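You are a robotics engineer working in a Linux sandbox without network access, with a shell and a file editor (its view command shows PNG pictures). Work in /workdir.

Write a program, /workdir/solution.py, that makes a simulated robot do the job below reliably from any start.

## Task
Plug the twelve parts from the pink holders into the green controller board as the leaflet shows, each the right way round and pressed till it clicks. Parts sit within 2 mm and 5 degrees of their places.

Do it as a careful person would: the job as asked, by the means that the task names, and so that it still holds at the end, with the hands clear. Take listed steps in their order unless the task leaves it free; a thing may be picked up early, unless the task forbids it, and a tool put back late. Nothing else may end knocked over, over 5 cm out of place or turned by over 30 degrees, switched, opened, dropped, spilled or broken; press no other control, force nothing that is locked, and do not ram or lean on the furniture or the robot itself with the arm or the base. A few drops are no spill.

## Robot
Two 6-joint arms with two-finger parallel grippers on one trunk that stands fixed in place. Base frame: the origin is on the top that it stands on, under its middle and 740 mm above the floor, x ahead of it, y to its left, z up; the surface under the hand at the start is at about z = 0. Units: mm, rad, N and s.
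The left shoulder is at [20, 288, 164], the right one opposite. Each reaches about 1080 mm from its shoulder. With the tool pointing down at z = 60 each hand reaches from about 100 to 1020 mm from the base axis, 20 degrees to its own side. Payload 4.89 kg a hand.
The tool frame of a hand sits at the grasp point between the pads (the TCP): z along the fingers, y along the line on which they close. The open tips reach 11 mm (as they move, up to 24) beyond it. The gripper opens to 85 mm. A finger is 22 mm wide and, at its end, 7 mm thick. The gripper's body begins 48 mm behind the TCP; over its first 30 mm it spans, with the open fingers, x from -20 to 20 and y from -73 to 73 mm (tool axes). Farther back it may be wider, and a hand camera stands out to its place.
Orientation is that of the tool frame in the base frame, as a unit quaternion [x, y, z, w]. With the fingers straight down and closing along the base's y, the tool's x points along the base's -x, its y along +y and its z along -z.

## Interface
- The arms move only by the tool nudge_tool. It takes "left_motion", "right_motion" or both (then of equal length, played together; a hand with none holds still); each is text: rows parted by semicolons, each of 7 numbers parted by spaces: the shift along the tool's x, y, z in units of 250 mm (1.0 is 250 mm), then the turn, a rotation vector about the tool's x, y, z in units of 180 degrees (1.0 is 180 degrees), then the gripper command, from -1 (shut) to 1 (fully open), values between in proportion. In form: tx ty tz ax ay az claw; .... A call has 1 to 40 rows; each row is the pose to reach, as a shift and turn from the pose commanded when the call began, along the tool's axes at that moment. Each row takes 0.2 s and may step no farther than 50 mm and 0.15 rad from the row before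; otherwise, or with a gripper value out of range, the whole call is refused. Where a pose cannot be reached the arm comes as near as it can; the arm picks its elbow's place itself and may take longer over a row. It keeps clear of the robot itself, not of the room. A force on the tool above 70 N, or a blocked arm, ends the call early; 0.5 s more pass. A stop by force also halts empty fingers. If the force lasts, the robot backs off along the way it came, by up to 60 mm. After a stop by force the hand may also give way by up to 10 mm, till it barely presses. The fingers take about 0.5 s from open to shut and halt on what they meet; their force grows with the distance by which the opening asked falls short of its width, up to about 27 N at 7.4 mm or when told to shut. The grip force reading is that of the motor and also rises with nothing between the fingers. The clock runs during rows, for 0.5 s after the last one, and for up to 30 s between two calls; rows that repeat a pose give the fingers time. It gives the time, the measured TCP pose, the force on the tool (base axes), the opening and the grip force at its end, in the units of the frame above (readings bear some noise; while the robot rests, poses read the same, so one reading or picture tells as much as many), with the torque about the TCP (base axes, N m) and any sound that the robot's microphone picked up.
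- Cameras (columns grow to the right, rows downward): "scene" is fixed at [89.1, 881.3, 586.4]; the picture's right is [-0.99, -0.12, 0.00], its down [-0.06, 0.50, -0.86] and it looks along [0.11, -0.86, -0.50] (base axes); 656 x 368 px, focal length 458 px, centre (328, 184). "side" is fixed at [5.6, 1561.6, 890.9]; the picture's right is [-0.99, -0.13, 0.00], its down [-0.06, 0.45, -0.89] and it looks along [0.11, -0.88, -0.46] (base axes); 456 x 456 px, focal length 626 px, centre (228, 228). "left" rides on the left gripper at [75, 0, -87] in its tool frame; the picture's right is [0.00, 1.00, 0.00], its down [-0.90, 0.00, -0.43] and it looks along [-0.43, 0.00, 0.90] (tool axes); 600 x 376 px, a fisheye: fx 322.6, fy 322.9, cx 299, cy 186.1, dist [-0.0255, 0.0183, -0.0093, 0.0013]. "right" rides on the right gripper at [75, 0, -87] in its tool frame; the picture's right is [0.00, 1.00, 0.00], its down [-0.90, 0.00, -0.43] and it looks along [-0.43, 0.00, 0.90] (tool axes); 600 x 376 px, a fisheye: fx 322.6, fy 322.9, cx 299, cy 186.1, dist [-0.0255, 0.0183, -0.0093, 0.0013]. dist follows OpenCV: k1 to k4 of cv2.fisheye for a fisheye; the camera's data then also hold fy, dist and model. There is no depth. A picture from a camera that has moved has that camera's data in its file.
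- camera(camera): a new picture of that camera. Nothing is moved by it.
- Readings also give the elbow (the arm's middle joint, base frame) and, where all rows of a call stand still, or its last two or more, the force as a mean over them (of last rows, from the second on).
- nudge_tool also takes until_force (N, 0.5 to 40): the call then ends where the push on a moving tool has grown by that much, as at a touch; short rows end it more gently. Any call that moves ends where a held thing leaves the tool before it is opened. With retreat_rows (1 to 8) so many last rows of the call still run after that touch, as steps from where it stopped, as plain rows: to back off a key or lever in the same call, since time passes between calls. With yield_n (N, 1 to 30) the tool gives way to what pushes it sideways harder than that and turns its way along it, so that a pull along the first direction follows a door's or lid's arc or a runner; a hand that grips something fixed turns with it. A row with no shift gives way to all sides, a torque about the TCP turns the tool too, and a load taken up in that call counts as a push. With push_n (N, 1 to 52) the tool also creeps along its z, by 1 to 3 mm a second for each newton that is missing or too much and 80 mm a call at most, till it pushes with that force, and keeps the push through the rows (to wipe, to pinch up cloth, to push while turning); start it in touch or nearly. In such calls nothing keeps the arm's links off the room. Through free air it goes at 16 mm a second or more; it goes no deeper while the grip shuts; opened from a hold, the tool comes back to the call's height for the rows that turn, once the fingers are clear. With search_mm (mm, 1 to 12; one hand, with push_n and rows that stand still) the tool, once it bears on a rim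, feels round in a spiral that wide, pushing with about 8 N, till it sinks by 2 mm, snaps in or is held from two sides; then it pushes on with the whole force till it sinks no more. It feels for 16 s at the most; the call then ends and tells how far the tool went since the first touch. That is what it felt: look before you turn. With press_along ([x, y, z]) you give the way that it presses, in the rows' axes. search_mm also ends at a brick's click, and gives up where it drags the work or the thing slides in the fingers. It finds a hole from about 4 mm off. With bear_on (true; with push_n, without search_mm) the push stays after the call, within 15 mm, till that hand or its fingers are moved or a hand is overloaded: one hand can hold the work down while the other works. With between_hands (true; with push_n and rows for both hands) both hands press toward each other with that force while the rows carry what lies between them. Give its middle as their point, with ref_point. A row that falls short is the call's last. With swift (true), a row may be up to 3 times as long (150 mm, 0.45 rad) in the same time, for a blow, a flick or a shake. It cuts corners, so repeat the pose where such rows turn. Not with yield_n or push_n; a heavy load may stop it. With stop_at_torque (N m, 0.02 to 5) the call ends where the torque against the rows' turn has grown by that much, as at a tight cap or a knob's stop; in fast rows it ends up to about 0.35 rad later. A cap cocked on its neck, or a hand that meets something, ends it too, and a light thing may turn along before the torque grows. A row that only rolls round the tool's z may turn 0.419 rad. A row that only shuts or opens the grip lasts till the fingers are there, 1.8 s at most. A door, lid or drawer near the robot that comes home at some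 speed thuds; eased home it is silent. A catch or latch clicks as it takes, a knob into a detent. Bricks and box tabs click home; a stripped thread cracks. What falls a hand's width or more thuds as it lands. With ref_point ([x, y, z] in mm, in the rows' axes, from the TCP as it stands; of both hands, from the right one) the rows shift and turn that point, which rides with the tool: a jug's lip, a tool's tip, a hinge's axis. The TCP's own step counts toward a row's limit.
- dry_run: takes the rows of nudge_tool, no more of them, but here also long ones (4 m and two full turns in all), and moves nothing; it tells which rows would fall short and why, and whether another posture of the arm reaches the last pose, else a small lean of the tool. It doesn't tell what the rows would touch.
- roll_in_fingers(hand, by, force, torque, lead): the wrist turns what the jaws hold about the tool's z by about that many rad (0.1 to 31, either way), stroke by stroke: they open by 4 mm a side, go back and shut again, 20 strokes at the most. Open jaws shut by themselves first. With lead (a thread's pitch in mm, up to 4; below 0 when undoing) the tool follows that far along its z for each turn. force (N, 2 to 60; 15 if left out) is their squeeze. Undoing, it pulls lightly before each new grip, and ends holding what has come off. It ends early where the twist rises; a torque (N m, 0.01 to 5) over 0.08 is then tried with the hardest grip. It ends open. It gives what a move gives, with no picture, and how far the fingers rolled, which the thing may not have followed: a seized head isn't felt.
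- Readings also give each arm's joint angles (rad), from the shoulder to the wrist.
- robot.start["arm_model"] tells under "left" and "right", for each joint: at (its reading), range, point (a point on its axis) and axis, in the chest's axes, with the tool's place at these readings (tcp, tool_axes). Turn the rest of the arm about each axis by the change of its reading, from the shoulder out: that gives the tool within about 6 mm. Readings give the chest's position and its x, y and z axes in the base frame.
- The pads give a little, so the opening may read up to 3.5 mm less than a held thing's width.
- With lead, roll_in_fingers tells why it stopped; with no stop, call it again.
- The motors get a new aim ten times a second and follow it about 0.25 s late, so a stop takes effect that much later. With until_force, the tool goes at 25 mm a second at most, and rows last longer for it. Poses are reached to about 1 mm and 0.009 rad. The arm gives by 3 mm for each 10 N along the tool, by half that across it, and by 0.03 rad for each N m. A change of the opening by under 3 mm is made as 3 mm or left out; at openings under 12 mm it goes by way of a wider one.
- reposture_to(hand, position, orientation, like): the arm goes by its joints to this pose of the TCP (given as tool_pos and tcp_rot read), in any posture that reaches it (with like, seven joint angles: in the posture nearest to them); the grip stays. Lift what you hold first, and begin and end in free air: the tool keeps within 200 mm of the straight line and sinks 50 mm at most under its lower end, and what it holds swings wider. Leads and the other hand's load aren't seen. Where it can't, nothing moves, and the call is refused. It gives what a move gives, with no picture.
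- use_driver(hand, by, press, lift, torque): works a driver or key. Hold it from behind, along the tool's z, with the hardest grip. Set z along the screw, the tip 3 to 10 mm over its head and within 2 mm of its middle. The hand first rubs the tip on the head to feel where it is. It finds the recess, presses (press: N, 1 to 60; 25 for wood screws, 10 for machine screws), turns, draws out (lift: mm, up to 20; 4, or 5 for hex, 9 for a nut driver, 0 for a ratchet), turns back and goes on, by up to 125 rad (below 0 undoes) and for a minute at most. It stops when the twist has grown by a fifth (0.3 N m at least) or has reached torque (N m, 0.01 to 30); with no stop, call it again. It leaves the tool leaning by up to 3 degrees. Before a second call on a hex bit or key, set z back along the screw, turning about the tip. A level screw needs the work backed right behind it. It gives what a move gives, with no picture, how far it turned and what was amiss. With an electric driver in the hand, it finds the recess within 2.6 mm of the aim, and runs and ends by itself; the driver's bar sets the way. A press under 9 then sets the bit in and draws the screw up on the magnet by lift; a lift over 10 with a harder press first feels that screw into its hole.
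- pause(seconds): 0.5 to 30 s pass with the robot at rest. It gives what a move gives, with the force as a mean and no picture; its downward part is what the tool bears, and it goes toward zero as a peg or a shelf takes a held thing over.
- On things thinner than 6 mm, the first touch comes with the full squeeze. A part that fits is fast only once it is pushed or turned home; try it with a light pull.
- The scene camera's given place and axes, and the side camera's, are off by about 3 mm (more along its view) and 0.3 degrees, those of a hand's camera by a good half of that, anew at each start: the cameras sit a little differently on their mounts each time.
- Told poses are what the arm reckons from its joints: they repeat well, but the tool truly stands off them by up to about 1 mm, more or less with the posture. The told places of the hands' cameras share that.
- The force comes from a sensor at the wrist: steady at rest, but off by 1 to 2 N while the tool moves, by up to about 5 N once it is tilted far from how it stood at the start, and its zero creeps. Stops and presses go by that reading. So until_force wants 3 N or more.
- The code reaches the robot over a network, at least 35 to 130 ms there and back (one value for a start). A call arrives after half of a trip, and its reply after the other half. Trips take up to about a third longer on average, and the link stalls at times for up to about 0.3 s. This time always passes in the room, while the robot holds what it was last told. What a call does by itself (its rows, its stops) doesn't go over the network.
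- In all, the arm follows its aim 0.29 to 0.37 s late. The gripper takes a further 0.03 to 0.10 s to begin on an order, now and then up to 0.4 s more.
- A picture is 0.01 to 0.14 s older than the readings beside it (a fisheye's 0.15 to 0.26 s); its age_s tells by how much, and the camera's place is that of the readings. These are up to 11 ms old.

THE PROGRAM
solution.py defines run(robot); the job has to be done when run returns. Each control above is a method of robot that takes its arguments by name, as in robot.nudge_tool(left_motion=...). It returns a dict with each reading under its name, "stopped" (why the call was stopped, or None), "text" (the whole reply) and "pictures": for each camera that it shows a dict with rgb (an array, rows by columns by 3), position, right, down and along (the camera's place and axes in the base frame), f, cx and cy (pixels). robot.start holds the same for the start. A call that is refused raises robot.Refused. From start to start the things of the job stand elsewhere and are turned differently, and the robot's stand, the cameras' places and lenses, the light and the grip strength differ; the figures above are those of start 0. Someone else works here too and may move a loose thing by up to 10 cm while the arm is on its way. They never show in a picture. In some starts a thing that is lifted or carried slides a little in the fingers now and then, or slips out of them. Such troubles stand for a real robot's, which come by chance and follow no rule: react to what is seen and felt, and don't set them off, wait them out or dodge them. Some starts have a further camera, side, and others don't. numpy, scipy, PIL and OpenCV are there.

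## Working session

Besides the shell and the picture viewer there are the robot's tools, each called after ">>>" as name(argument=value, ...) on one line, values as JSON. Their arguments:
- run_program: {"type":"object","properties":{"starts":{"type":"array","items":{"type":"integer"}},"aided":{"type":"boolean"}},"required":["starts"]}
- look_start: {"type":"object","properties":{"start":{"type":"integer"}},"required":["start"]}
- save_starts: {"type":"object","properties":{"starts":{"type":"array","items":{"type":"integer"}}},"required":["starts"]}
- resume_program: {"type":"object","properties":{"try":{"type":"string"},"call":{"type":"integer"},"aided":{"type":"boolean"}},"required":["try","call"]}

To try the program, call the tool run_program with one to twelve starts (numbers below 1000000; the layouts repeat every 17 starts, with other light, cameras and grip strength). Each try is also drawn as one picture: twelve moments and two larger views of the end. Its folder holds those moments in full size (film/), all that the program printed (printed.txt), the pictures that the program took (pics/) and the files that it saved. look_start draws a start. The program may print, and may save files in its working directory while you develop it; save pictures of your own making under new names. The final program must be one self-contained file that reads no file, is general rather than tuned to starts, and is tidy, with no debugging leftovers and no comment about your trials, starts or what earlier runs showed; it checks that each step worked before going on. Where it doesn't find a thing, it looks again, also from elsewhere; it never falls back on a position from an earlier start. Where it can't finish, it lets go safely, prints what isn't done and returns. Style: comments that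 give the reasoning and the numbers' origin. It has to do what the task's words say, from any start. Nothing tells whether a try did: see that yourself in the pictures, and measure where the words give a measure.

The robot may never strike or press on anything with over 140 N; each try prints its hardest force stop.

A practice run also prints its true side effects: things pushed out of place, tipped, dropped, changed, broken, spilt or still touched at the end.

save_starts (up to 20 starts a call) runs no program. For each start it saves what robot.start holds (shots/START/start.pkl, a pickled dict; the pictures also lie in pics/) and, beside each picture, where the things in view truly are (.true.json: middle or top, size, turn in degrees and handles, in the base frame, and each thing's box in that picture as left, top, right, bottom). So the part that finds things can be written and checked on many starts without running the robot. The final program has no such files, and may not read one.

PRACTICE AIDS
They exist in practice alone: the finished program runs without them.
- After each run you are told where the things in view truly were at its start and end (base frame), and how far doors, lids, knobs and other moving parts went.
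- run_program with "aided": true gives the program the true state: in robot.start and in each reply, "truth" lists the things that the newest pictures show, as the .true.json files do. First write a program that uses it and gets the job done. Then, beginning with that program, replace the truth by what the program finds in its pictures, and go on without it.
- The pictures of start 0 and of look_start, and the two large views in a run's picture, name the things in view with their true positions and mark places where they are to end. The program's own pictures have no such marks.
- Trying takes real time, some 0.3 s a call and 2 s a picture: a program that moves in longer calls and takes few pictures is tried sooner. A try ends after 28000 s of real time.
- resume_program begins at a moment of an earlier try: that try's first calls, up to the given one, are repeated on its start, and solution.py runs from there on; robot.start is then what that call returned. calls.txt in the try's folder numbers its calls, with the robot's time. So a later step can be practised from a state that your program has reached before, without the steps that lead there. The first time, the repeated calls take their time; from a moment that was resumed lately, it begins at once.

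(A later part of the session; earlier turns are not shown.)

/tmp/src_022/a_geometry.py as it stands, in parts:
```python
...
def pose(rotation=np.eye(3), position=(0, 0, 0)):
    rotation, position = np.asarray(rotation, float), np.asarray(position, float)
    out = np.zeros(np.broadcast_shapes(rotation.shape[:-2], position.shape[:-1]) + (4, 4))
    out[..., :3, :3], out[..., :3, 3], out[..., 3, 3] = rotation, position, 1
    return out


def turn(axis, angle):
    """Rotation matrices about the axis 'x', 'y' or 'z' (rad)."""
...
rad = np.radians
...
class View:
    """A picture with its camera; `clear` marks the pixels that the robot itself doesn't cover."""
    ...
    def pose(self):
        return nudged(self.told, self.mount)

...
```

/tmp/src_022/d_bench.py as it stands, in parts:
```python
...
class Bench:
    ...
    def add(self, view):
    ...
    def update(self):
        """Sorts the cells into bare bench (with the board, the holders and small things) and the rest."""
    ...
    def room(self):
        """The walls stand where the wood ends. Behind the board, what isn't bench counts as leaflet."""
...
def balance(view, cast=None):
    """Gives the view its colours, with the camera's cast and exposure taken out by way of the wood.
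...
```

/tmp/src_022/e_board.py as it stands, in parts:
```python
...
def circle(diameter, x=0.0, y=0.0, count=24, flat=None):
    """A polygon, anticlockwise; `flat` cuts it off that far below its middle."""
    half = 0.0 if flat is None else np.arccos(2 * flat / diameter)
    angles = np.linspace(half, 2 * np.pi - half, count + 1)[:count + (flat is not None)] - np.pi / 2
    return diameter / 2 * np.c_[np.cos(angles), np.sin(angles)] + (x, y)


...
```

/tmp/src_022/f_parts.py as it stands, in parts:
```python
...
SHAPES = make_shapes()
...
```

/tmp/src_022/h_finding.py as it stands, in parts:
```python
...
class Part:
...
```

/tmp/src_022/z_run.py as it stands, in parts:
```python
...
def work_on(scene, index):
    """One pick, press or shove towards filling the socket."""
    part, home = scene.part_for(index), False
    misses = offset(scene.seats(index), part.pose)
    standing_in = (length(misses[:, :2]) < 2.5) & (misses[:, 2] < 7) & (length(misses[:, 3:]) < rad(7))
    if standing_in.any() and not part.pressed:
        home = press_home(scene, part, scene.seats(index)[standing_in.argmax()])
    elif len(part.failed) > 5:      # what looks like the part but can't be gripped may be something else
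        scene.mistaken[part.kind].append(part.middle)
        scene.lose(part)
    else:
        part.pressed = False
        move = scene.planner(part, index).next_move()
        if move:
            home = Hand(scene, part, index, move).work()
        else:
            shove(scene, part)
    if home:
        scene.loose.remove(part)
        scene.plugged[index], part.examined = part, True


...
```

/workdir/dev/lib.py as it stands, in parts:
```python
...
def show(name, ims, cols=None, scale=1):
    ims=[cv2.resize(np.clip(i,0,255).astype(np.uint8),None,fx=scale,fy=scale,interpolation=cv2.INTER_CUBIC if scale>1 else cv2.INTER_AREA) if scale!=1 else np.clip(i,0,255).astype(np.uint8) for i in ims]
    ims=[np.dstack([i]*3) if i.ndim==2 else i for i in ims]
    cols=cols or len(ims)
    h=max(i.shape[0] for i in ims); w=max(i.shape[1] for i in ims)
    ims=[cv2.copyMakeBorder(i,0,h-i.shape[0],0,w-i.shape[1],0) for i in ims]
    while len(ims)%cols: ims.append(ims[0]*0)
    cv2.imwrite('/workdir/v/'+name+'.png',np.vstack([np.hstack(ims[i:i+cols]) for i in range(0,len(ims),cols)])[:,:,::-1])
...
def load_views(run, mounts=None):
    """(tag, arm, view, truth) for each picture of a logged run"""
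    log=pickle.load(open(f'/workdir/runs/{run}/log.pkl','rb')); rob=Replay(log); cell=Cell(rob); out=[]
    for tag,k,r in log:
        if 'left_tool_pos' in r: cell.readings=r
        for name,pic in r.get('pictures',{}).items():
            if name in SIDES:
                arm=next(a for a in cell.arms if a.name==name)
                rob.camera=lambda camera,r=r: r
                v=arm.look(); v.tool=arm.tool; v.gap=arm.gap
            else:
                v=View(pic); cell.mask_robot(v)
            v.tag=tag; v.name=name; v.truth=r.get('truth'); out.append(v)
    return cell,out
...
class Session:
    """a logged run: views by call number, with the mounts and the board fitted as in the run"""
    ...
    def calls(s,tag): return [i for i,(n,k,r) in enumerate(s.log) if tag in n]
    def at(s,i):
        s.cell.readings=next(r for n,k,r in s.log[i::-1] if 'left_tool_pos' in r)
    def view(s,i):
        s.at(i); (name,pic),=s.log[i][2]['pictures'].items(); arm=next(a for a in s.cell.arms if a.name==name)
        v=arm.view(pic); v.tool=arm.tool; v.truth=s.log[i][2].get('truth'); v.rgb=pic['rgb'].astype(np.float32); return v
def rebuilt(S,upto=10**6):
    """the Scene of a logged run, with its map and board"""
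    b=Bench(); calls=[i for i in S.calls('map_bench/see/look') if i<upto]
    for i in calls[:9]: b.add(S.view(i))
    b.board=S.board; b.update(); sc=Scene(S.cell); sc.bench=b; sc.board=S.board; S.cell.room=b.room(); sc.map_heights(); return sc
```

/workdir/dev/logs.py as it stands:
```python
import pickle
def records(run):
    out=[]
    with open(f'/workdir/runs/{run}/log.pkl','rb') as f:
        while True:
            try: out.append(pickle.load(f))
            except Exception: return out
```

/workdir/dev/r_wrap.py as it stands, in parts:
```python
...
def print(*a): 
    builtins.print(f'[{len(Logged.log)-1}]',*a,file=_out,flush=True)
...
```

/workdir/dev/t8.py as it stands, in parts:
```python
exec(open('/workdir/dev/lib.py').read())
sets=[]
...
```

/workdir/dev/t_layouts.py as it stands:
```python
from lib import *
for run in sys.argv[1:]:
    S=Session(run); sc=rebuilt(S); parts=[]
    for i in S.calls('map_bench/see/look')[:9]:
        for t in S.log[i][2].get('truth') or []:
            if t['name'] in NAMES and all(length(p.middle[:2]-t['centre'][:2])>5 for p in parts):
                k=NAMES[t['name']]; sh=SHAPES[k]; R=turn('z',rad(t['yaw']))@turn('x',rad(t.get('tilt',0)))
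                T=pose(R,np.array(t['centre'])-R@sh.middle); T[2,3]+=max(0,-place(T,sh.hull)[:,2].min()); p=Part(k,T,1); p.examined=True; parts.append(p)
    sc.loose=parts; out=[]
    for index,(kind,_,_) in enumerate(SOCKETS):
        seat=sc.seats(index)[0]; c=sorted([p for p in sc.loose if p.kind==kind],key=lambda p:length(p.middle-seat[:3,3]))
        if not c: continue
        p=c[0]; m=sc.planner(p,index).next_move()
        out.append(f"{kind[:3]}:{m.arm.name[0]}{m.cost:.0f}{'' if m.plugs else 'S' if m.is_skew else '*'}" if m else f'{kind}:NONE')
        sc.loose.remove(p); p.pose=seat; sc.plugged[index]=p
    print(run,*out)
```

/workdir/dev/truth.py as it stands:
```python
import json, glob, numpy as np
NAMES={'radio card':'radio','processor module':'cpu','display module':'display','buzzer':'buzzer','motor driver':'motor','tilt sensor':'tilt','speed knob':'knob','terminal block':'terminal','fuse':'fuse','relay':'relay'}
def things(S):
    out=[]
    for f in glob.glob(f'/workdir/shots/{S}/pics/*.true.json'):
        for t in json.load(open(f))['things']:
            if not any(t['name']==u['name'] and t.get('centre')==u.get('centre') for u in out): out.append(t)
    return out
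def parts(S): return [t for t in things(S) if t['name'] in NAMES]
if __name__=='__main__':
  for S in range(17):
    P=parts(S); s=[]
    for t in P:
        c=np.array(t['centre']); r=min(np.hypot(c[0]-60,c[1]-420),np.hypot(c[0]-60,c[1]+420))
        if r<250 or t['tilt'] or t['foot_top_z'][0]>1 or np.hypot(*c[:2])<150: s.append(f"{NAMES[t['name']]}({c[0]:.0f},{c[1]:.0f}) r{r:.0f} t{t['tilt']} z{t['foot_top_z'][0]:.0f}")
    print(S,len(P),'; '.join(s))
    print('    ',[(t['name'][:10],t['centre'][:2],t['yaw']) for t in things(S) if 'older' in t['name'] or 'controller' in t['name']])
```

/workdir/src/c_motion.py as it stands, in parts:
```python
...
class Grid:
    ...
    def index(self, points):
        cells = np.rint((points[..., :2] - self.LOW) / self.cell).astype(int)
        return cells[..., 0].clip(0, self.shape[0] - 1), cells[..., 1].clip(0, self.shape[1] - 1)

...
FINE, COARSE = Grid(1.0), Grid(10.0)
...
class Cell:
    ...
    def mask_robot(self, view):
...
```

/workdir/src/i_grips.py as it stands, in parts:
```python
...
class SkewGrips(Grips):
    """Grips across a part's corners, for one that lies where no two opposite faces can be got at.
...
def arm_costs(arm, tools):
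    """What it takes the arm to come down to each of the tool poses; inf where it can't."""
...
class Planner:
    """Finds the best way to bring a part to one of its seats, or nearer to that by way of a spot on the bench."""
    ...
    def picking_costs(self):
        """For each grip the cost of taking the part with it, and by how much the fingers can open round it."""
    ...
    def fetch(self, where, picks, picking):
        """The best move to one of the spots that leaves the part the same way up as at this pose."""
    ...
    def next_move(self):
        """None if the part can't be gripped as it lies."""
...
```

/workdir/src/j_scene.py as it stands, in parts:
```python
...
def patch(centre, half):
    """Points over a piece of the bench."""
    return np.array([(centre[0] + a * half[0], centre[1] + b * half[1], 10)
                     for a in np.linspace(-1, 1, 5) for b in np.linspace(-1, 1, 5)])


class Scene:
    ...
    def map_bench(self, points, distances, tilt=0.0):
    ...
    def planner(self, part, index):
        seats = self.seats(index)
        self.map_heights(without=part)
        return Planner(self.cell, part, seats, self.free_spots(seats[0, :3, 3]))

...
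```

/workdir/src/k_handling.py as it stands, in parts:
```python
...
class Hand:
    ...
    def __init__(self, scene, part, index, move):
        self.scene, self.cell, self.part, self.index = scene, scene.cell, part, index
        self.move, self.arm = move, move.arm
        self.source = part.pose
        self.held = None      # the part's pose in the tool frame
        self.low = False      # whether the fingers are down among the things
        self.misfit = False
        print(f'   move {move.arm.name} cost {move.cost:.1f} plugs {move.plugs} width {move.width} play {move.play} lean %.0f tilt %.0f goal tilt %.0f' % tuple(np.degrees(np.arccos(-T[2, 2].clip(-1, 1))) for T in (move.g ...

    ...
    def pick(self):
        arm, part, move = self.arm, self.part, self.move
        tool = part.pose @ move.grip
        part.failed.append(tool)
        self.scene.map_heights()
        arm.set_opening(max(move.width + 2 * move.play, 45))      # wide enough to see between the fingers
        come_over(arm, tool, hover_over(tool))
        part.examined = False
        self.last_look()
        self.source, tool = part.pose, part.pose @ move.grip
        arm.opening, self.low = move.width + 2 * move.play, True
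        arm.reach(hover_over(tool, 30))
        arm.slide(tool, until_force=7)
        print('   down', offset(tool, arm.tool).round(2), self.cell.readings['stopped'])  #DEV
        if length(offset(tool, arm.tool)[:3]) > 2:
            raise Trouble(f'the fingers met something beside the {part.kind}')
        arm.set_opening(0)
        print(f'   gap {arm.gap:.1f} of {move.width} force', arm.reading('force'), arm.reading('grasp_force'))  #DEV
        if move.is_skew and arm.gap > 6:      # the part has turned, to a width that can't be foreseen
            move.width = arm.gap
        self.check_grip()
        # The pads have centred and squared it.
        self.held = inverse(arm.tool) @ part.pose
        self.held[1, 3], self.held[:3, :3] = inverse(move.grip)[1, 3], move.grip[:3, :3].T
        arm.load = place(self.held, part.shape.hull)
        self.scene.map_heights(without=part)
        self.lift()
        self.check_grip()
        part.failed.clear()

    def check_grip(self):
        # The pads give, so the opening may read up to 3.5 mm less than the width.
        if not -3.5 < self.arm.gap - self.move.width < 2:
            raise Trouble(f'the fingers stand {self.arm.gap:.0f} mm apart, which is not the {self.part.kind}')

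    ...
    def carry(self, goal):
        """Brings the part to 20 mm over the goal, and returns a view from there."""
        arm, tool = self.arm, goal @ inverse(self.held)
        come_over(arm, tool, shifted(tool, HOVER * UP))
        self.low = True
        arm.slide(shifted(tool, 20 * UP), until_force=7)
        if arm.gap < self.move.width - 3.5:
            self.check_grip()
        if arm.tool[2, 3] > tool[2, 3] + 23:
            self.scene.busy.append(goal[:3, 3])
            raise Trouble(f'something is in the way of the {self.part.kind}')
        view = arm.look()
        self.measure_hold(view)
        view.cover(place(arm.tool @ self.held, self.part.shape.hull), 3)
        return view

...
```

```bash
cd /workdir; mv src /tmp/src_new; cp -r /tmp/src_022 src; sed 's/ if m.plugs else .S. if m.is_skew else/ if m.plugs else/' dev/t_layouts.py > dev/t_lay_old.py; (python dev/t_lay_old.py 019_start2 022_start9 & python dev/t_lay_old.py 021_start12 020_start6; wait); rm -r src dev/t_lay_old.py; mv /tmp/src_new src; grep -A9 "^\[[0-9]*\] ('tilt'" runs/019_start2/out.txt | cut -c1-170; grep -A6 "^\[[0-9]*\] ('tilt'" runs/021_start12/out.txt | cut -c1-170
```

```text
019_start2 rad:r20* cpu:l3 dis:r2 buz:r16* tilt:NONE kno:r2 mot:l3 mot:r2 fus:r4 rel:r2 ter:r8* ter:r20*
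022_start9 rad:r4 cpu:l3 dis:r5 buz:l2 til:l2 kno:l3 mot:l5 mot:l2 fus:r1 rel:l8* ter:r3 ter:l1
021_start12 rad:r3 cpu:l2 dis:l2 buz:r16* til:r9* kno:l3 mot:l2 mot:l2 fus:r20* rel:l1 ter:r1 ter:l2
020_start6 rad:l2 cpu:r2 dis:r13 buz:r3 til:l2 kno:l2 mot:l2 mot:r2 fus:l1 rel:l1 ter:l1 ter:l4
[205] ('tilt', -29, 3) 472.0
[211]    examine tilt n2 [  57.8 -272.4    8.4] yaw 93 z 1.00 c 0.57 lead 0.29 [0.74 0.   0.36 0.41]
[211]       truth [('tilt', [57.0, -272.0, 8.0], 92.0, 0)]
[211]    move left cost 6.5 plugs False width 22.0 play 5.0 lean 15 tilt 15 goal tilt 15 [ 450. -220.    0.]
[216]    hover 0.64 [ 0.31 -0.14  0.    0.   -0.   -0.35]
[218]    down [-0.28  0.02 -0.23 -0.    0.   -0.  ] None
[219]    gap 22.1 of 22.0 force [0.6 0.1 0.7] 30.0
[224]    held 0.34 slid False [-1.3  0.3  0. ] [-0.   1.2 -0. ]
[226]    set down [-0.2 -0.2  0.4] [ 0.7 -0.6  0.4]
[233]    examine tilt n2 [ 450.4 -220.2    8.4] yaw -150 z 1.00 c 0.54 lead 0.24 [0.67 0.09 0.38 0.33]
[202] ('tilt', -29, 3) 472.3
[207]    examine tilt n2 [170.8 374.1   8.4] yaw 90 z 1.00 c 0.51 lead 0.17 [0.67 0.1  0.31 0.39]
[207]       truth [('tilt', [171.0, 374.0, 8.0], 90.0, 0)]
[207]    move right cost 8.7 plugs False width 22.0 play 5.0 lean 30 tilt 30 goal tilt 30 [ 542. -232.    0.]
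[212]    hover 0.52 [ 0.65  0.91 -0.   -0.    0.    0.14]
[214]    down [-0.43  0.2  -0.43  0.   -0.    0.  ] None
[215]    gap 22.1 of 22.0 force [ 0.5 -0.7 -0.3] 37.1
```

```bash
cd /workdir; cat > dev/t_awk2.py <<'E'
from lib import *
S=Session('019_start2'); sc=rebuilt(S); room=S.cell.room
sh=SHAPES['tilt']; c=np.array([57.5,-272,8.4]); R=turn('z',rad(92)); part=Part('tilt',pose(R,c-R@sh.middle),1); part.examined=True; sc.loose=[part]
ims=[]
for k in range(2):
    if k:
        S.at(0); pics=S.log[0][2]['pictures']
        for arm in S.cell.arms: sc.bench.add(arm.frame)
        f=View(pics['scene']); S.cell.mask_robot(f); balance(f); sc.bench.add(f); sc.bench.update(); S.cell.room=room=sc.bench.room()
    P=sc.planner(part,4); m=P.next_move(); print(m and (m.arm.name,m.cost,m.is_skew))
    im=np.dstack([room.near.clip(0,60)*3]*3); r,cc=FINE.index(c); cv2.circle(im,(int(cc),int(r)),12,(0,255,0),2); ims.append(im[::-1,::-1][600:1100,1000:1700])
show('map',ims,scale=0.7)
E
python dev/t_awk2.py
```

```text
None
('left', np.float64(6.353859141376923), False)
```

View /workdir/v/map.png

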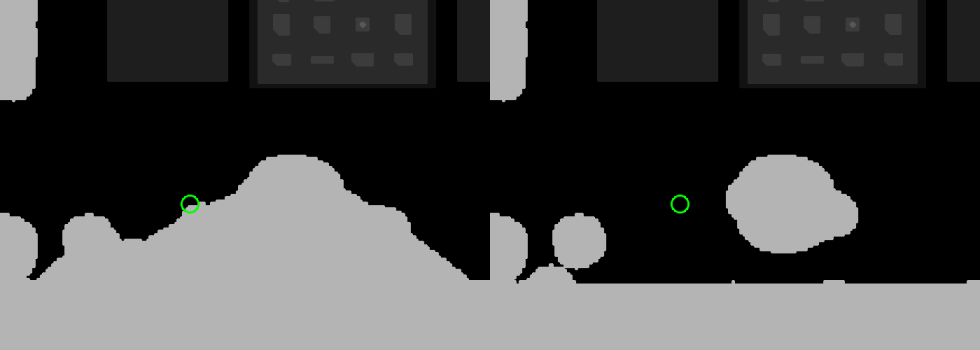

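```bash
cd /workdir; python - <<'E'
def sub(p,*pairs):
    s=open(p).read()
    for a,b,*n in pairs:
        assert s.count(a)==(n[0] if n else 1),(p,a,s.count(a)); s=s.replace(a,b)
    open(p,'w').write(s)
sub('src/k_handling.py',
("""        if move.is_skew and arm.gap > 6:      # the part has turned, to a width that can't be foreseen
            move.width = arm.gap
""",""),
("""    def check_grip(self):
        # The pads give, so the opening may read up to 3.5 mm less than the width.
        if not -3.5 < self.arm.gap - self.move.width < 2:
""","""    def check_grip(self, too_wide=2.0):
        # The pads give, so the opening may read up to 3.5 mm less than the width. In a skew grip the part turns.
        if not (6 if self.move.is_skew else self.move.width - 3.5) < self.arm.gap < self.move.width + too_wide:
"""),
("""        if arm.gap < self.move.width - 3.5:
            self.check_grip()
""","""        self.check_grip(np.inf)
""",2),
("plugs {move.plugs} width","plugs {move.plugs}{\" SKEW\" * move.is_skew} width"))
sub('src/z_run.py',
("""        move = scene.planner(part, index).next_move()
        if move:
""","""        move = scene.planner(part, index).next_move()
        if not move and scene.map_bench(patch(part.middle, (60, 60)), [220, 280, 340]):
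            move = scene.planner(part, index).next_move()      # the bench beside it may only have been unseen
        if move:
"""))
s=open('dev/lib.py').read()
s=s.replace("""    for i in calls[:9]: b.add(S.view(i))
    b.board=S.board; b.update(); sc""","""    for i in calls[:9]: b.add(S.view(i))
    S.at(0); f=View(S.log[0][2]['pictures']['scene']); S.cell.mask_robot(f); balance(f); b.add(f)
    for arm in S.cell.arms: b.add(arm.frame)
    b.board=S.board; b.update(); sc""")
open('dev/lib.py','w').write(s)
E
cat > dev/r_skew.py <<'E'


# dev only: the first move of most parts is a skew fetch, to practise it
_done=set(); _rs=np.random.default_rng(1)
_old_next=Planner.next_move
def _next(self):
    if self.part.kind in _done: return _old_next(self)
    _done.add(self.part.kind)
    def picks(grips):
        distinct, back = np.unique(grips, return_inverse=True)
        return {arm: arm_costs(arm, self.part.pose @ self.grips.tools[distinct])[back] for arm in self.cell.arms}
    old=self.grips; self.grips=SkewGrips(self.part); picking,plays=self.picking_costs()
    picking=picking+np.where(np.repeat(_rs.random(len(picking)//3),3)<0.03,0,50)
    best=self.fetch(self.part.pose,picks,picking)
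    if not best: self.grips=old; return _old_next(self)
    best.play=plays[best.index]; return best
Planner.next_move=_next
E
python dev/build.py && python dev/lint.py; (python dev/t_layouts.py 019_start2 022_start9 & python dev/t_layouts.py 021_start12 020_start6; wait); python dev/build.py dev/r_wrap.py dev/r_skew.py
```

```text
019_start2 rad:r20* cpu:l3 dis:r2 buz:r16* til:l6* kno:r2 mot:l3 mot:r2 fus:l11 rel:r2 ter:r9* ter:r20*
022_start9 rad:r4 cpu:l3 dis:r5 buz:l2 til:l2 kno:r3 mot:r5 mot:l2 fus:r1 rel:r4S ter:r3 ter:r1
021_start12 rad:r4 cpu:l2 dis:l2 buz:r16* til:r4S kno:l3 mot:l2 mot:l2 fus:l20* rel:l1 ter:r2 ter:l2
020_start6 rad:l2 cpu:r2 dis:r14 buz:r3 til:l2 kno:l2 mot:l2 mot:r2 fus:l1 rel:l1 ter:l1 ter:l4
```

>>> run_program(starts=[13,9,12,2,33,4], aided=true)

```text
start 13: the program ran to its end; ended at 1812 s after 801 calls; force stops 0; side effects: none; picture: runs/023_start13/film.png
truly, at the start (base frame, mm): radio card middle [375.0, 289.0, 10.0], turned -86.0 degrees; processor module middle [304.0, 339.0, 8.0], turned 172.0 degrees; display module middle [247.0, -351.0, 20.0], turned 77.0 degrees; buzzer middle [264.0, -437.0, 10.0], turned 19.0 degrees; motor driver middle [248.0, 352.0, 12.0], turned -40.0 degrees; tilt sensor middle [130.0, 104.0, 8.0], turned 49.0 degrees; speed knob middle [90.0, -229.0, 9.0], turned 33.0 degrees; motor driver middle [364.0, -241.0, 12.0], turned -178.0 degrees; terminal block middle [71.0, 129.0, 11.0], turned -117.0 degrees; fuse middle [377.0, 143.0, 13.0], turned -119.0 degrees; relay middle [151.0, -174.0, 14.0], turned 61.0 degrees; terminal block middle [379.0, -317.0, 11.0], turned 27.0 degrees; controller leaflet middle [538.0, 31.0, 133.0], turned -100.0 degrees
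truly, at the end (base frame, mm): radio card middle [313.0, 47.0, 23.0], turned -90.0 degrees; processor module middle [313.0, -11.0, 22.0], turned -89.0 degrees; display module middle [313.0, -69.0, 24.0], turned -90.0 degrees; buzzer middle [313.0, -127.0, 24.0], turned -91.0 degrees; motor driver middle [263.0, 47.0, 26.0], turned -90.0 degrees; tilt sensor middle [263.0, -11.0, 22.0], turned -90.0 degrees; speed knob middle [263.0, -69.0, 29.0], turned -90.0 degrees; motor driver middle [263.0, -127.0, 26.0], turned -90.0 degrees; terminal block middle [213.0, -127.0, 24.0], turned -90.0 degrees; fuse middle [213.0, -11.0, 27.0], turned 90.0 degrees; relay middle [213.0, -69.0, 28.0], turned -90.0 degrees; terminal block middle [213.0, 47.0, 24.0], turned -90.0 degrees

start 9: the program ran to its end; ended at 1393 s after 630 calls; force stops 0; side effects: none; picture: runs/023_start9/film.png
truly, at the start (base frame, mm): radio card middle [301.0, 103.0, 13.0], turned -161.0 degrees; processor module middle [463.0, 267.0, 8.0], turned -107.0 degrees; display module middle [266.0, -457.0, 10.0], turned 79.0 degrees; buzzer middle [143.0, -130.0, 10.0], turned -96.0 degrees; motor driver middle [131.0, 18.0, 12.0], turned -107.0 degrees; tilt sensor middle [210.0, 102.0, 8.0], turned 91.0 degrees; speed knob middle [330.0, -187.0, 9.0], turned -170.0 degrees; motor driver middle [358.0, -251.0, 12.0], turned -36.0 degrees; terminal block middle [355.0, 129.0, 11.0], turned 87.0 degrees; fuse middle [63.0, 195.0, 13.0], turned 64.0 degrees; relay middle [71.0, -302.0, 14.0], turned 138.0 degrees; terminal block middle [115.0, -71.0, 11.0], turned 79.0 degrees; controller leaflet middle [523.0, -6.0, 133.0], turned -100.0 degrees; module holder middle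 [245.0, -290.0, 8.0], turned -90.0 degrees
truly, at the end (base frame, mm): radio card middle [313.0, 47.0, 23.0], turned -90.0 degrees; processor module middle [313.0, -11.0, 22.0], turned -90.0 degrees; display module middle [313.0, -69.0, 24.0], turned -90.0 degrees; buzzer middle [313.0, -127.0, 24.0], turned -91.0 degrees; motor driver middle [263.0, -127.0, 26.0], turned -90.0 degrees; tilt sensor middle [263.0, -11.0, 22.0], turned -89.0 degrees; speed knob middle [263.0, -69.0, 29.0], turned -91.0 degrees; motor driver middle [263.0, 47.0, 26.0], turned -90.0 degrees; terminal block middle [213.0, 47.0, 24.0], turned -90.0 degrees; fuse middle [213.0, -11.0, 27.0], turned -90.0 degrees; relay middle [213.0, -69.0, 28.0], turned -90.0 degrees; terminal block middle [213.0, -127.0, 24.0], turned -90.0 degrees

start 12: the program ran to its end; ended at 1318 s after 593 calls; force stops 0; side effects: none; picture: runs/023_start12/film.png
truly, at the start (base frame, mm): radio card middle [143.0, 290.0, 10.0], turned -122.0 degrees; processor module middle [392.0, 361.0, 8.0], turned -158.0 degrees; display module middle [179.0, -70.0, 10.0], turned -176.0 degrees; buzzer middle [194.0, -2.0, 12.0], turned -73.0 degrees; motor driver middle [382.0, 195.0, 12.0], turned 3.0 degrees; tilt sensor middle [171.0, 374.0, 8.0], turned 90.0 degrees; speed knob middle [285.0, -201.0, 19.0], turned -175.0 degrees; motor driver middle [428.0, -215.0, 12.0], turned -126.0 degrees; terminal block middle [427.0, 109.0, 11.0], turned 41.0 degrees; fuse middle [201.0, 92.0, 5.0], turned -34.0 degrees; relay middle [275.0, -282.0, 24.0], turned 179.0 degrees; terminal block middle [146.0, -264.0, 11.0], turned 139.0 degrees; controller leaflet middle [586.0, 83.0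, 133.0], turned -85.0 degrees; roller middle [378.0, 480.0, 22.0], turned 0.0 degrees; omni wheel leaflet middle [604.0, 720.0, 133.0], turned -90.0 degrees; roller middle [378.0, 540.0, 22.0], turned 0.0 degrees
truly, at the end (base frame, mm): radio card middle [363.0, 97.0, 23.0], turned -91.0 degrees; processor module middle [363.0, 39.0, 22.0], turned -90.0 degrees; display module middle [363.0, -19.0, 24.0], turned -90.0 degrees; buzzer middle [363.0, -77.0, 24.0], turned -90.0 degrees; motor driver middle [313.0, -77.0, 26.0], turned -90.0 degrees; tilt sensor middle [313.0, 39.0, 22.0], turned -90.0 degrees; speed knob middle [313.0, -19.0, 29.0], turned -91.0 degrees; motor driver middle [313.0, 97.0, 26.0], turned -90.0 degrees; terminal block middle [263.0, -77.0, 24.0], turned -90.0 degrees; fuse middle [263.0, 39.0, 27.0], turned -91.0 degrees; relay middle [263.0, -19.0, 28.0], turned -90.0 degrees; terminal block middle [263.0, 97.0, 24.0], turned -90.0 degrees

start 2: the program ran to its end; ended at 1910 s after 805 calls; force stops 0; side effects: none; picture: runs/023_start2/film.png
truly, at the start (base frame, mm): radio card middle [328.0, -335.0, 10.0], turned -91.0 degrees; processor module middle [105.0, -196.0, 8.0], turned 177.0 degrees; display module middle [176.0, -867.0, 10.0], turned 88.0 degrees; buzzer middle [97.0, -783.0, 12.0], turned -173.0 degrees; motor driver middle [177.0, -282.0, 12.0], turned 1.0 degrees; tilt sensor middle [57.0, -272.0, 8.0], turned 92.0 degrees; speed knob middle [190.0, -615.0, 9.0], turned -111.0 degrees; motor driver middle [388.0, -857.0, 12.0], turned 80.0 degrees; terminal block middle [173.0, -495.0, 11.0], turned 61.0 degrees; fuse middle [490.0, -327.0, 13.0], turned -68.0 degrees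; relay middle [250.0, -713.0, 24.0], turned 131.0 degrees; terminal block middle [339.0, -635.0, 12.0], turned -100.0 degrees; roller middle [378.0, -20.0, 22.0], turned 0.0 degrees; roller middle [332.0, -20.0, 22.0], turned 0.0 degrees; roller middle [378.0, 40.0, 22.0], turned 0.0 degrees; module holder middle [295.0, -740.0, 8.0], turned -90.0 degrees
truly, at the end (base frame, mm): radio card middle [363.0, -403.0, 23.0], turned -90.0 degrees; processor module middle [363.0, -461.0, 22.0], turned -90.0 degrees; display module middle [363.0, -519.0, 24.0], turned -90.0 degrees; buzzer middle [363.0, -577.0, 24.0], turned -90.0 degrees; motor driver middle [313.0, -403.0, 26.0], turned -90.0 degrees; tilt sensor middle [313.0, -461.0, 22.0], turned -90.0 degrees; speed knob middle [313.0, -519.0, 29.0], turned -90.0 degrees; motor driver middle [313.0, -577.0, 26.0], turned -89.0 degrees; terminal block middle [135.0, -488.0, 8.0], turned 48.0 degrees; fuse middle [264.0, -461.0, 27.0], turned 90.0 degrees; relay middle [263.0, -519.0, 28.0], turned -90.0 degrees; terminal block middle [281.0, -917.0, 11.0], turned 179.0 degrees

start 33: the program ran to its end; ended at 1347 s after 594 calls; force stops 0; side effects: none; picture: runs/023_start33/film.png
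truly, at the start (base frame, mm): radio card middle [413.0, -63.0, 10.0], turned 69.0 degrees; processor module middle [319.0, 106.0, 12.0], turned 178.0 degrees; display module middle [180.0, -3.0, 10.0], turned -12.0 degrees; buzzer middle [439.0, -277.0, 12.0], turned 109.0 degrees; motor driver middle [169.0, 307.0, 12.0], turned -92.0 degrees; tilt sensor middle [413.0, 220.0, 8.0], turned 23.0 degrees; speed knob middle [427.0, -121.0, 11.0], turned -93.0 degrees; motor driver middle [279.0, -352.0, 22.0], turned -91.0 degrees; terminal block middle [250.0, 131.0, 21.0], turned 32.0 degrees; fuse middle [265.0, 345.0, 13.0], turned 147.0 degrees; relay middle [167.0, -129.0, 14.0], turned 40.0 degrees; terminal block middle [140.0, -190.0, 11.0], turned 94.0 degrees; controller leaflet middle [563.0, -5.0, 133.0], turned -94.0 degrees; module holder middle [285.0, -331.0, 8.0], turned -86.0 degrees; module holder middle [302.0, 205.0, 8.0], turned -94.0 degrees
truly, at the end (base frame, mm): radio card middle [363.0, 47.0, 23.0], turned -90.0 degrees; processor module middle [363.0, -11.0, 22.0], turned -90.0 degrees; display module middle [363.0, -69.0, 24.0], turned -90.0 degrees; buzzer middle [363.0, -127.0, 24.0], turned -89.0 degrees; motor driver middle [313.0, -127.0, 26.0], turned -90.0 degrees; tilt sensor middle [313.0, -11.0, 22.0], turned -90.0 degrees; speed knob middle [313.0, -69.0, 29.0], turned -91.0 degrees; motor driver middle [313.0, 47.0, 26.0], turned -90.0 degrees; terminal block middle [263.0, 47.0, 24.0], turned -90.0 degrees; fuse middle [263.0, -11.0, 27.0], turned -90.0 degrees; relay middle [263.0, -69.0, 28.0], turned -90.0 degrees; terminal block middle [263.0, -127.0, 24.0], turned -90.0 degrees

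start 4: the program ran to its end; ended at 1572 s after 730 calls; force stops 0; side effects: none; picture: runs/023_start4/film.png
truly, at the start (base frame, mm): radio card middle [192.0, 146.0, 10.0], turned -26.0 degrees; processor module middle [434.0, 101.0, 8.0], turned 137.0 degrees; display module middle [402.0, -286.0, 10.0], turned 180.0 degrees; buzzer middle [147.0, -151.0, 10.0], turned 45.0 degrees; motor driver middle [159.0, 25.0, 12.0], turned 138.0 degrees; tilt sensor middle [259.0, 290.0, 8.0], turned -45.0 degrees; speed knob middle [75.0, -128.0, 9.0], turned -108.0 degrees; motor driver middle [237.0, -463.0, 12.0], turned 38.0 degrees; terminal block middle [408.0, -113.0, 11.0], turned 132.0 degrees; fuse middle [340.0, 272.0, 5.0], turned 1.0 degrees; relay middle [182.0, -30.0, 14.0], turned 45.0 degrees; terminal block middle [174.0, -365.0, 11.0], turned -37.0 degrees; controller leaflet middle [571.0, -189.0, 133.0], turned -99.0 degrees; roller middle [378.0, 380.0, 22.0], turned 0.0 degrees; roller middle [332.0, 380.0, 22.0], turned 0.0 degrees; roller middle [378.0, 440.0, 22.0], turned 0.0 degrees
truly, at the end (base frame, mm): radio card middle [363.0, -3.0, 23.0], turned -90.0 degrees; processor module middle [363.0, -61.0, 22.0], turned -90.0 degrees; display module middle [363.0, -119.0, 24.0], turned -90.0 degrees; buzzer middle [363.0, -177.0, 24.0], turned -89.0 degrees; motor driver middle [313.0, -3.0, 26.0], turned -90.0 degrees; tilt sensor middle [313.0, -61.0, 22.0], turned -89.0 degrees; speed knob middle [313.0, -119.0, 29.0], turned -89.0 degrees; motor driver middle [313.0, -177.0, 26.0], turned -90.0 degrees; terminal block middle [263.0, -3.0, 24.0], turned -90.0 degrees; fuse middle [263.0, -61.0,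 27.0], turned 90.0 degrees; relay middle [263.0, -119.0, 28.0], turned -89.0 degrees; terminal block middle [263.0, -177.0, 24.0], turned -90.0 degrees
```

```bash
cd /workdir; awk -F'[][]' '$2>=600' runs/023_start2/out.txt | cut -c1-200 | head -90; for s in 13 9 12 33 4; do echo == $s $(grep -c SKEW runs/023_start$s/out.txt); grep -E "TROUBLE|shove|RENAMED|see:|real " runs/023_start$s/out.txt | cut -c1-130; done
```

```text
[600]    examine terminal n2 [ 135.6 -487.2    7.5] yaw 48 z 0.00 c 0.36 lead 0.21
[603]    examine terminal n3 [ 135.7 -487.2    7.5] yaw 48 z 0.00 c 0.39 lead 0.22
[603]       truth [('terminal', [135.0, -488.0, 8.0], 48.0, 90)]
[605] TROUBLE no way to get at the terminal
[610]    examine terminal n2 [ 135.7 -487.4    7.5] yaw 48 z 0.00 c 0.36 lead 0.19
[612]    examine terminal n3 [ 135.9 -487.4    7.5] yaw 48 z 0.00 c 0.39 lead 0.21
[612]       truth [('terminal', [135.0, -488.0, 8.0], 48.0, 90)]
[614] TROUBLE no way to get at the terminal
[614] ('terminal', 87, -47) 1427.5
[618]    examine terminal n2 [ 340.  -634.9   12. ] yaw -96 z 0.00 c 0.31 lead 0.20
[620]    examine terminal n3 [ 340.  -634.9   12. ] yaw -99 z 0.00 c 0.25 lead 0.18
[622]    examine terminal n4 [ 340.1 -634.9   12. ] yaw -84 z 0.00 c 0.26 lead 0.15
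[622]       truth [('terminal', [339.0, -635.0, 12.0], -100.0, 90)]
[622]    move right cost 9.1 plugs False width 15.0 play 5.0 lean 60 tilt 30 goal tilt 60 [ 282. -916.    0.]
[626]    hover 0.46 [ 0.   -0.22 -0.83 -1.97  0.   -0.  ]
[628]    down [ 0.08 -0.4  -0.53 -0.    0.    0.  ] None
[629]    gap 15.1 of 15.0 force [ 0.7  0.7 -0.6] 30.0
[634]    held 0.26 slid 0.0 [ 1.7  -0.55  0.  ] [-0.  -0.5  0. ]
[636]    set down [ 0.1 -0.3  1.4] [-1.1 -5.7  3.9]
[645]    examine terminal n2 [ 135.8 -487.3    7.5] yaw 48 z 0.00 c 0.36 lead 0.17
[648]    examine terminal n3 [ 135.8 -487.4    7.5] yaw 48 z 0.00 c 0.38 lead 0.21
[648]       truth [('terminal', [135.0, -488.0, 8.0], 48.0, 90)]
[650] TROUBLE no way to get at the terminal
[655]    examine terminal n2 [ 135.8 -487.2    7.5] yaw 48 z 0.00 c 0.36 lead 0.20
[658]    examine terminal n3 [ 135.9 -487.3    7.5] yaw 48 z 0.00 c 0.38 lead 0.19
[658]       truth [('terminal', [135.0, -488.0, 8.0], 48.0, 90)]
[660] TROUBLE no way to get at the terminal
[665]    examine terminal n2 [ 135.8 -487.3    7.5] yaw 48 z 0.00 c 0.34 lead 0.19
[668]    examine terminal n3 [ 136.  -487.3    7.5] yaw 48 z 0.00 c 0.37 lead 0.23
[668]       truth [('terminal', [135.0, -488.0, 8.0], 48.0, 90)]
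[670] TROUBLE no way to get at the terminal
[676]    inspect radio n2 0.81 [-0.17  0.11  0.25  0.    0.    0.11]
[676]    inspect cpu n3 0.97 [ 0.01 -0.07  0.15  0.    0.    0.7 ]
[676]    inspect display n3 0.72 [-0.11 -0.16 -0.02  0.    0.    0.65]
[676]    inspect buzzer n3 0.75 [ 0.19 -0.02 -0.86  0.    0.   -1.15]
[676]    inspect tilt n3 0.94 [-0.15 -0.07  0.23  0.    0.   -0.27]
[676]    inspect knob n3 0.81 [ 0.07 -0.14 -0.11  0.    0.    1.71]
[676]    inspect motor n3 0.57 [-0.01  0.21  0.76  0.    0.   -0.14]
[676]    inspect motor n3 0.65 [ 0.24 -0.37  0.06  0.    0.    0.06]
[676]    inspect fuse n3 0.58 [-0.32  1.48  0.12  0.    0.    0.88]
[676]    inspect relay n3 0.60 [-0.14  0.16  0.01  0.    0.   -0.95]
[676] ('terminal', -87, -47) 1577.3
[681]    examine terminal n2 [ 135.7 -487.3    7.5] yaw 48 z 0.00 c 0.36 lead 0.19
[684]    examine terminal n3 [ 135.9 -487.5    7.5] yaw 48 z 0.00 c 0.39 lead 0.21
[684]       truth [('terminal', [135.0, -488.0, 8.0], 48.0, 90)]
[686] TROUBLE no way to get at the terminal
[691]    examine terminal n2 [ 135.8 -487.1    7.5] yaw 48 z 0.00 c 0.34 lead 0.17
[694]    examine terminal n3 [ 136.  -487.2    7.5] yaw 48 z 0.00 c 0.35 lead 0.20
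[694]       truth [('terminal', [135.0, -488.0, 8.0], 48.0, 90)]
[696] TROUBLE no way to get at the terminal
[701]    examine terminal n2 [ 135.7 -487.2    7.5] yaw 48 z 0.00 c 0.35 lead 0.19
[703]    examine terminal n3 [ 135.9 -487.3    7.5] yaw 48 z 0.00 c 0.38 lead 0.22
[703]       truth [('terminal', [135.0, -488.0, 8.0], 48.0, 90)]
[705] TROUBLE no way to get at the terminal
[705] ('terminal', 87, -47) 1657.2
[710]    examine terminal n2 [ 135.7 -487.2    7.5] yaw 48 z 0.00 c 0.36 lead 0.18
[712]    examine terminal n3 [ 135.9 -487.3    7.5] yaw 48 z 0.00 c 0.38 lead 0.20
[712]       truth [('terminal', [135.0, -488.0, 8.0], 48.0, 90)]
[714] TROUBLE no way to get at the terminal
[719]    examine terminal n2 [ 135.7 -487.2    7.5] yaw 48 z 0.00 c 0.35 lead 0.18
[722]    examine terminal n3 [ 135.8 -487.5    7.5] yaw 48 z 0.00 c 0.39 lead 0.22
[722]       truth [('terminal', [135.0, -488.0, 8.0], 48.0, 90)]
[724] TROUBLE no way to get at the terminal
[729]    examine terminal n2 [ 135.9 -487.2    7.5] yaw 48 z 0.00 c 0.35 lead 0.19
[731]    examine terminal n3 [ 135.8 -487.2    7.5] yaw 48 z 0.00 c 0.40 lead 0.22
[731]       truth [('terminal', [135.0, -488.0, 8.0], 48.0, 90)]
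[733] TROUBLE no way to get at the terminal
[739]    inspect radio n2 0.87 [-0.48  0.02  0.4   0.    0.    0.3 ]
[739]    inspect cpu n3 0.94 [-0.19 -0.14  0.1   0.    0.    0.59]
[739]    inspect display n3 0.70 [-0.27 -0.2  -0.13  0.    0.   -0.03]
[739]    inspect buzzer n3 0.74 [ 0.3  -0.2  -0.85  0.    0.    0.28]
[739]    inspect tilt n3 0.92 [-0.18 -0.12  0.25  0.    0.   -0.35]
[739]    inspect knob n3 0.79 [-0.08 -0.18 -0.13  0.    0.    0.8 ]
[739]    inspect motor n3 0.56 [-0.23  0.11  0.81  0.    0.   -0.1 ]
[739]    inspect motor n3 0.65 [ 0.1  -0.4   0.13  0.    0.   -0.14]
[739]    inspect fuse n3 0.56 [-0.61  1.43  0.11  0.    0.    0.7 ]
[739]    inspect relay n3 0.61 [-0.26  0.18  0.08  0.    0.   -2.06]
[739] ('terminal', -87, -47) 1742.2
[744]    examine terminal n2 [ 135.7 -487.2    7.5] yaw 48 z 0.00 c 0.37 lead 0.19
[746]    examine terminal n3 [ 135.8 -487.4    7.5] yaw 48 z 0.00 c 0.38 lead 0.22
[746]       truth [('terminal', [135.0, -488.0, 8.0], 48.0, 90)]
[748] TROUBLE no way to get at the terminal
[753]    examine terminal n2 [ 135.6 -487.3    7.5] yaw 48 z 0.00 c 0.36 lead 0.19
[756]    examine terminal n3 [ 135.8 -487.3    7.5] yaw 48 z 0.00 c 0.37 lead 0.22
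[756]       truth [('terminal', [135.0, -488.0, 8.0], 48.0, 90)]
[758] TROUBLE no way to get at the terminal
[763]    examine terminal n2 [ 135.8 -487.3    7.5] yaw 48 z 0.00 c 0.35 lead 0.20
[766]    examine terminal n3 [ 135.9 -487.3    7.5] yaw 48 z 0.00 c 0.37 lead 0.22
[766]       truth [('terminal', [135.0, -488.0, 8.0], 48.0, 90)]
[768] TROUBLE no way to get at the terminal
== 13 19
[55] TROUBLE the fingers stand 0 mm apart, which is not the radio
[218] TROUBLE the right hand has lost its load
[242] TROUBLE the fingers stand 0 mm apart, which is not the radio
[443] TROUBLE the buzzer has moved
[801] real 1870 cpu 213 MB 450
== 9 11
[55] TROUBLE the fingers stand 0 mm apart, which is not the radio
[250] TROUBLE the fingers stand 0 mm apart, which is not the tilt
[331] TROUBLE the right hand has lost its load
[630] real 1429 cpu 112 MB 416
== 12 10
[74] TROUBLE the right hand has lost its load
[300] TROUBLE the tilt has moved
[450] TROUBLE the fingers stand 0 mm apart, which is not the fuse
[593] real 1334 cpu 108 MB 407
== 33 10
[594] real 1383 cpu 108 MB 457
== 4 10
[262] TROUBLE the right hand has lost its load
[375] TROUBLE the left hand has lost its load
[508] TROUBLE the left hand has lost its load
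[533] TROUBLE the left hand has lost its load
[730] real 1546 cpu 115 MB 409
```

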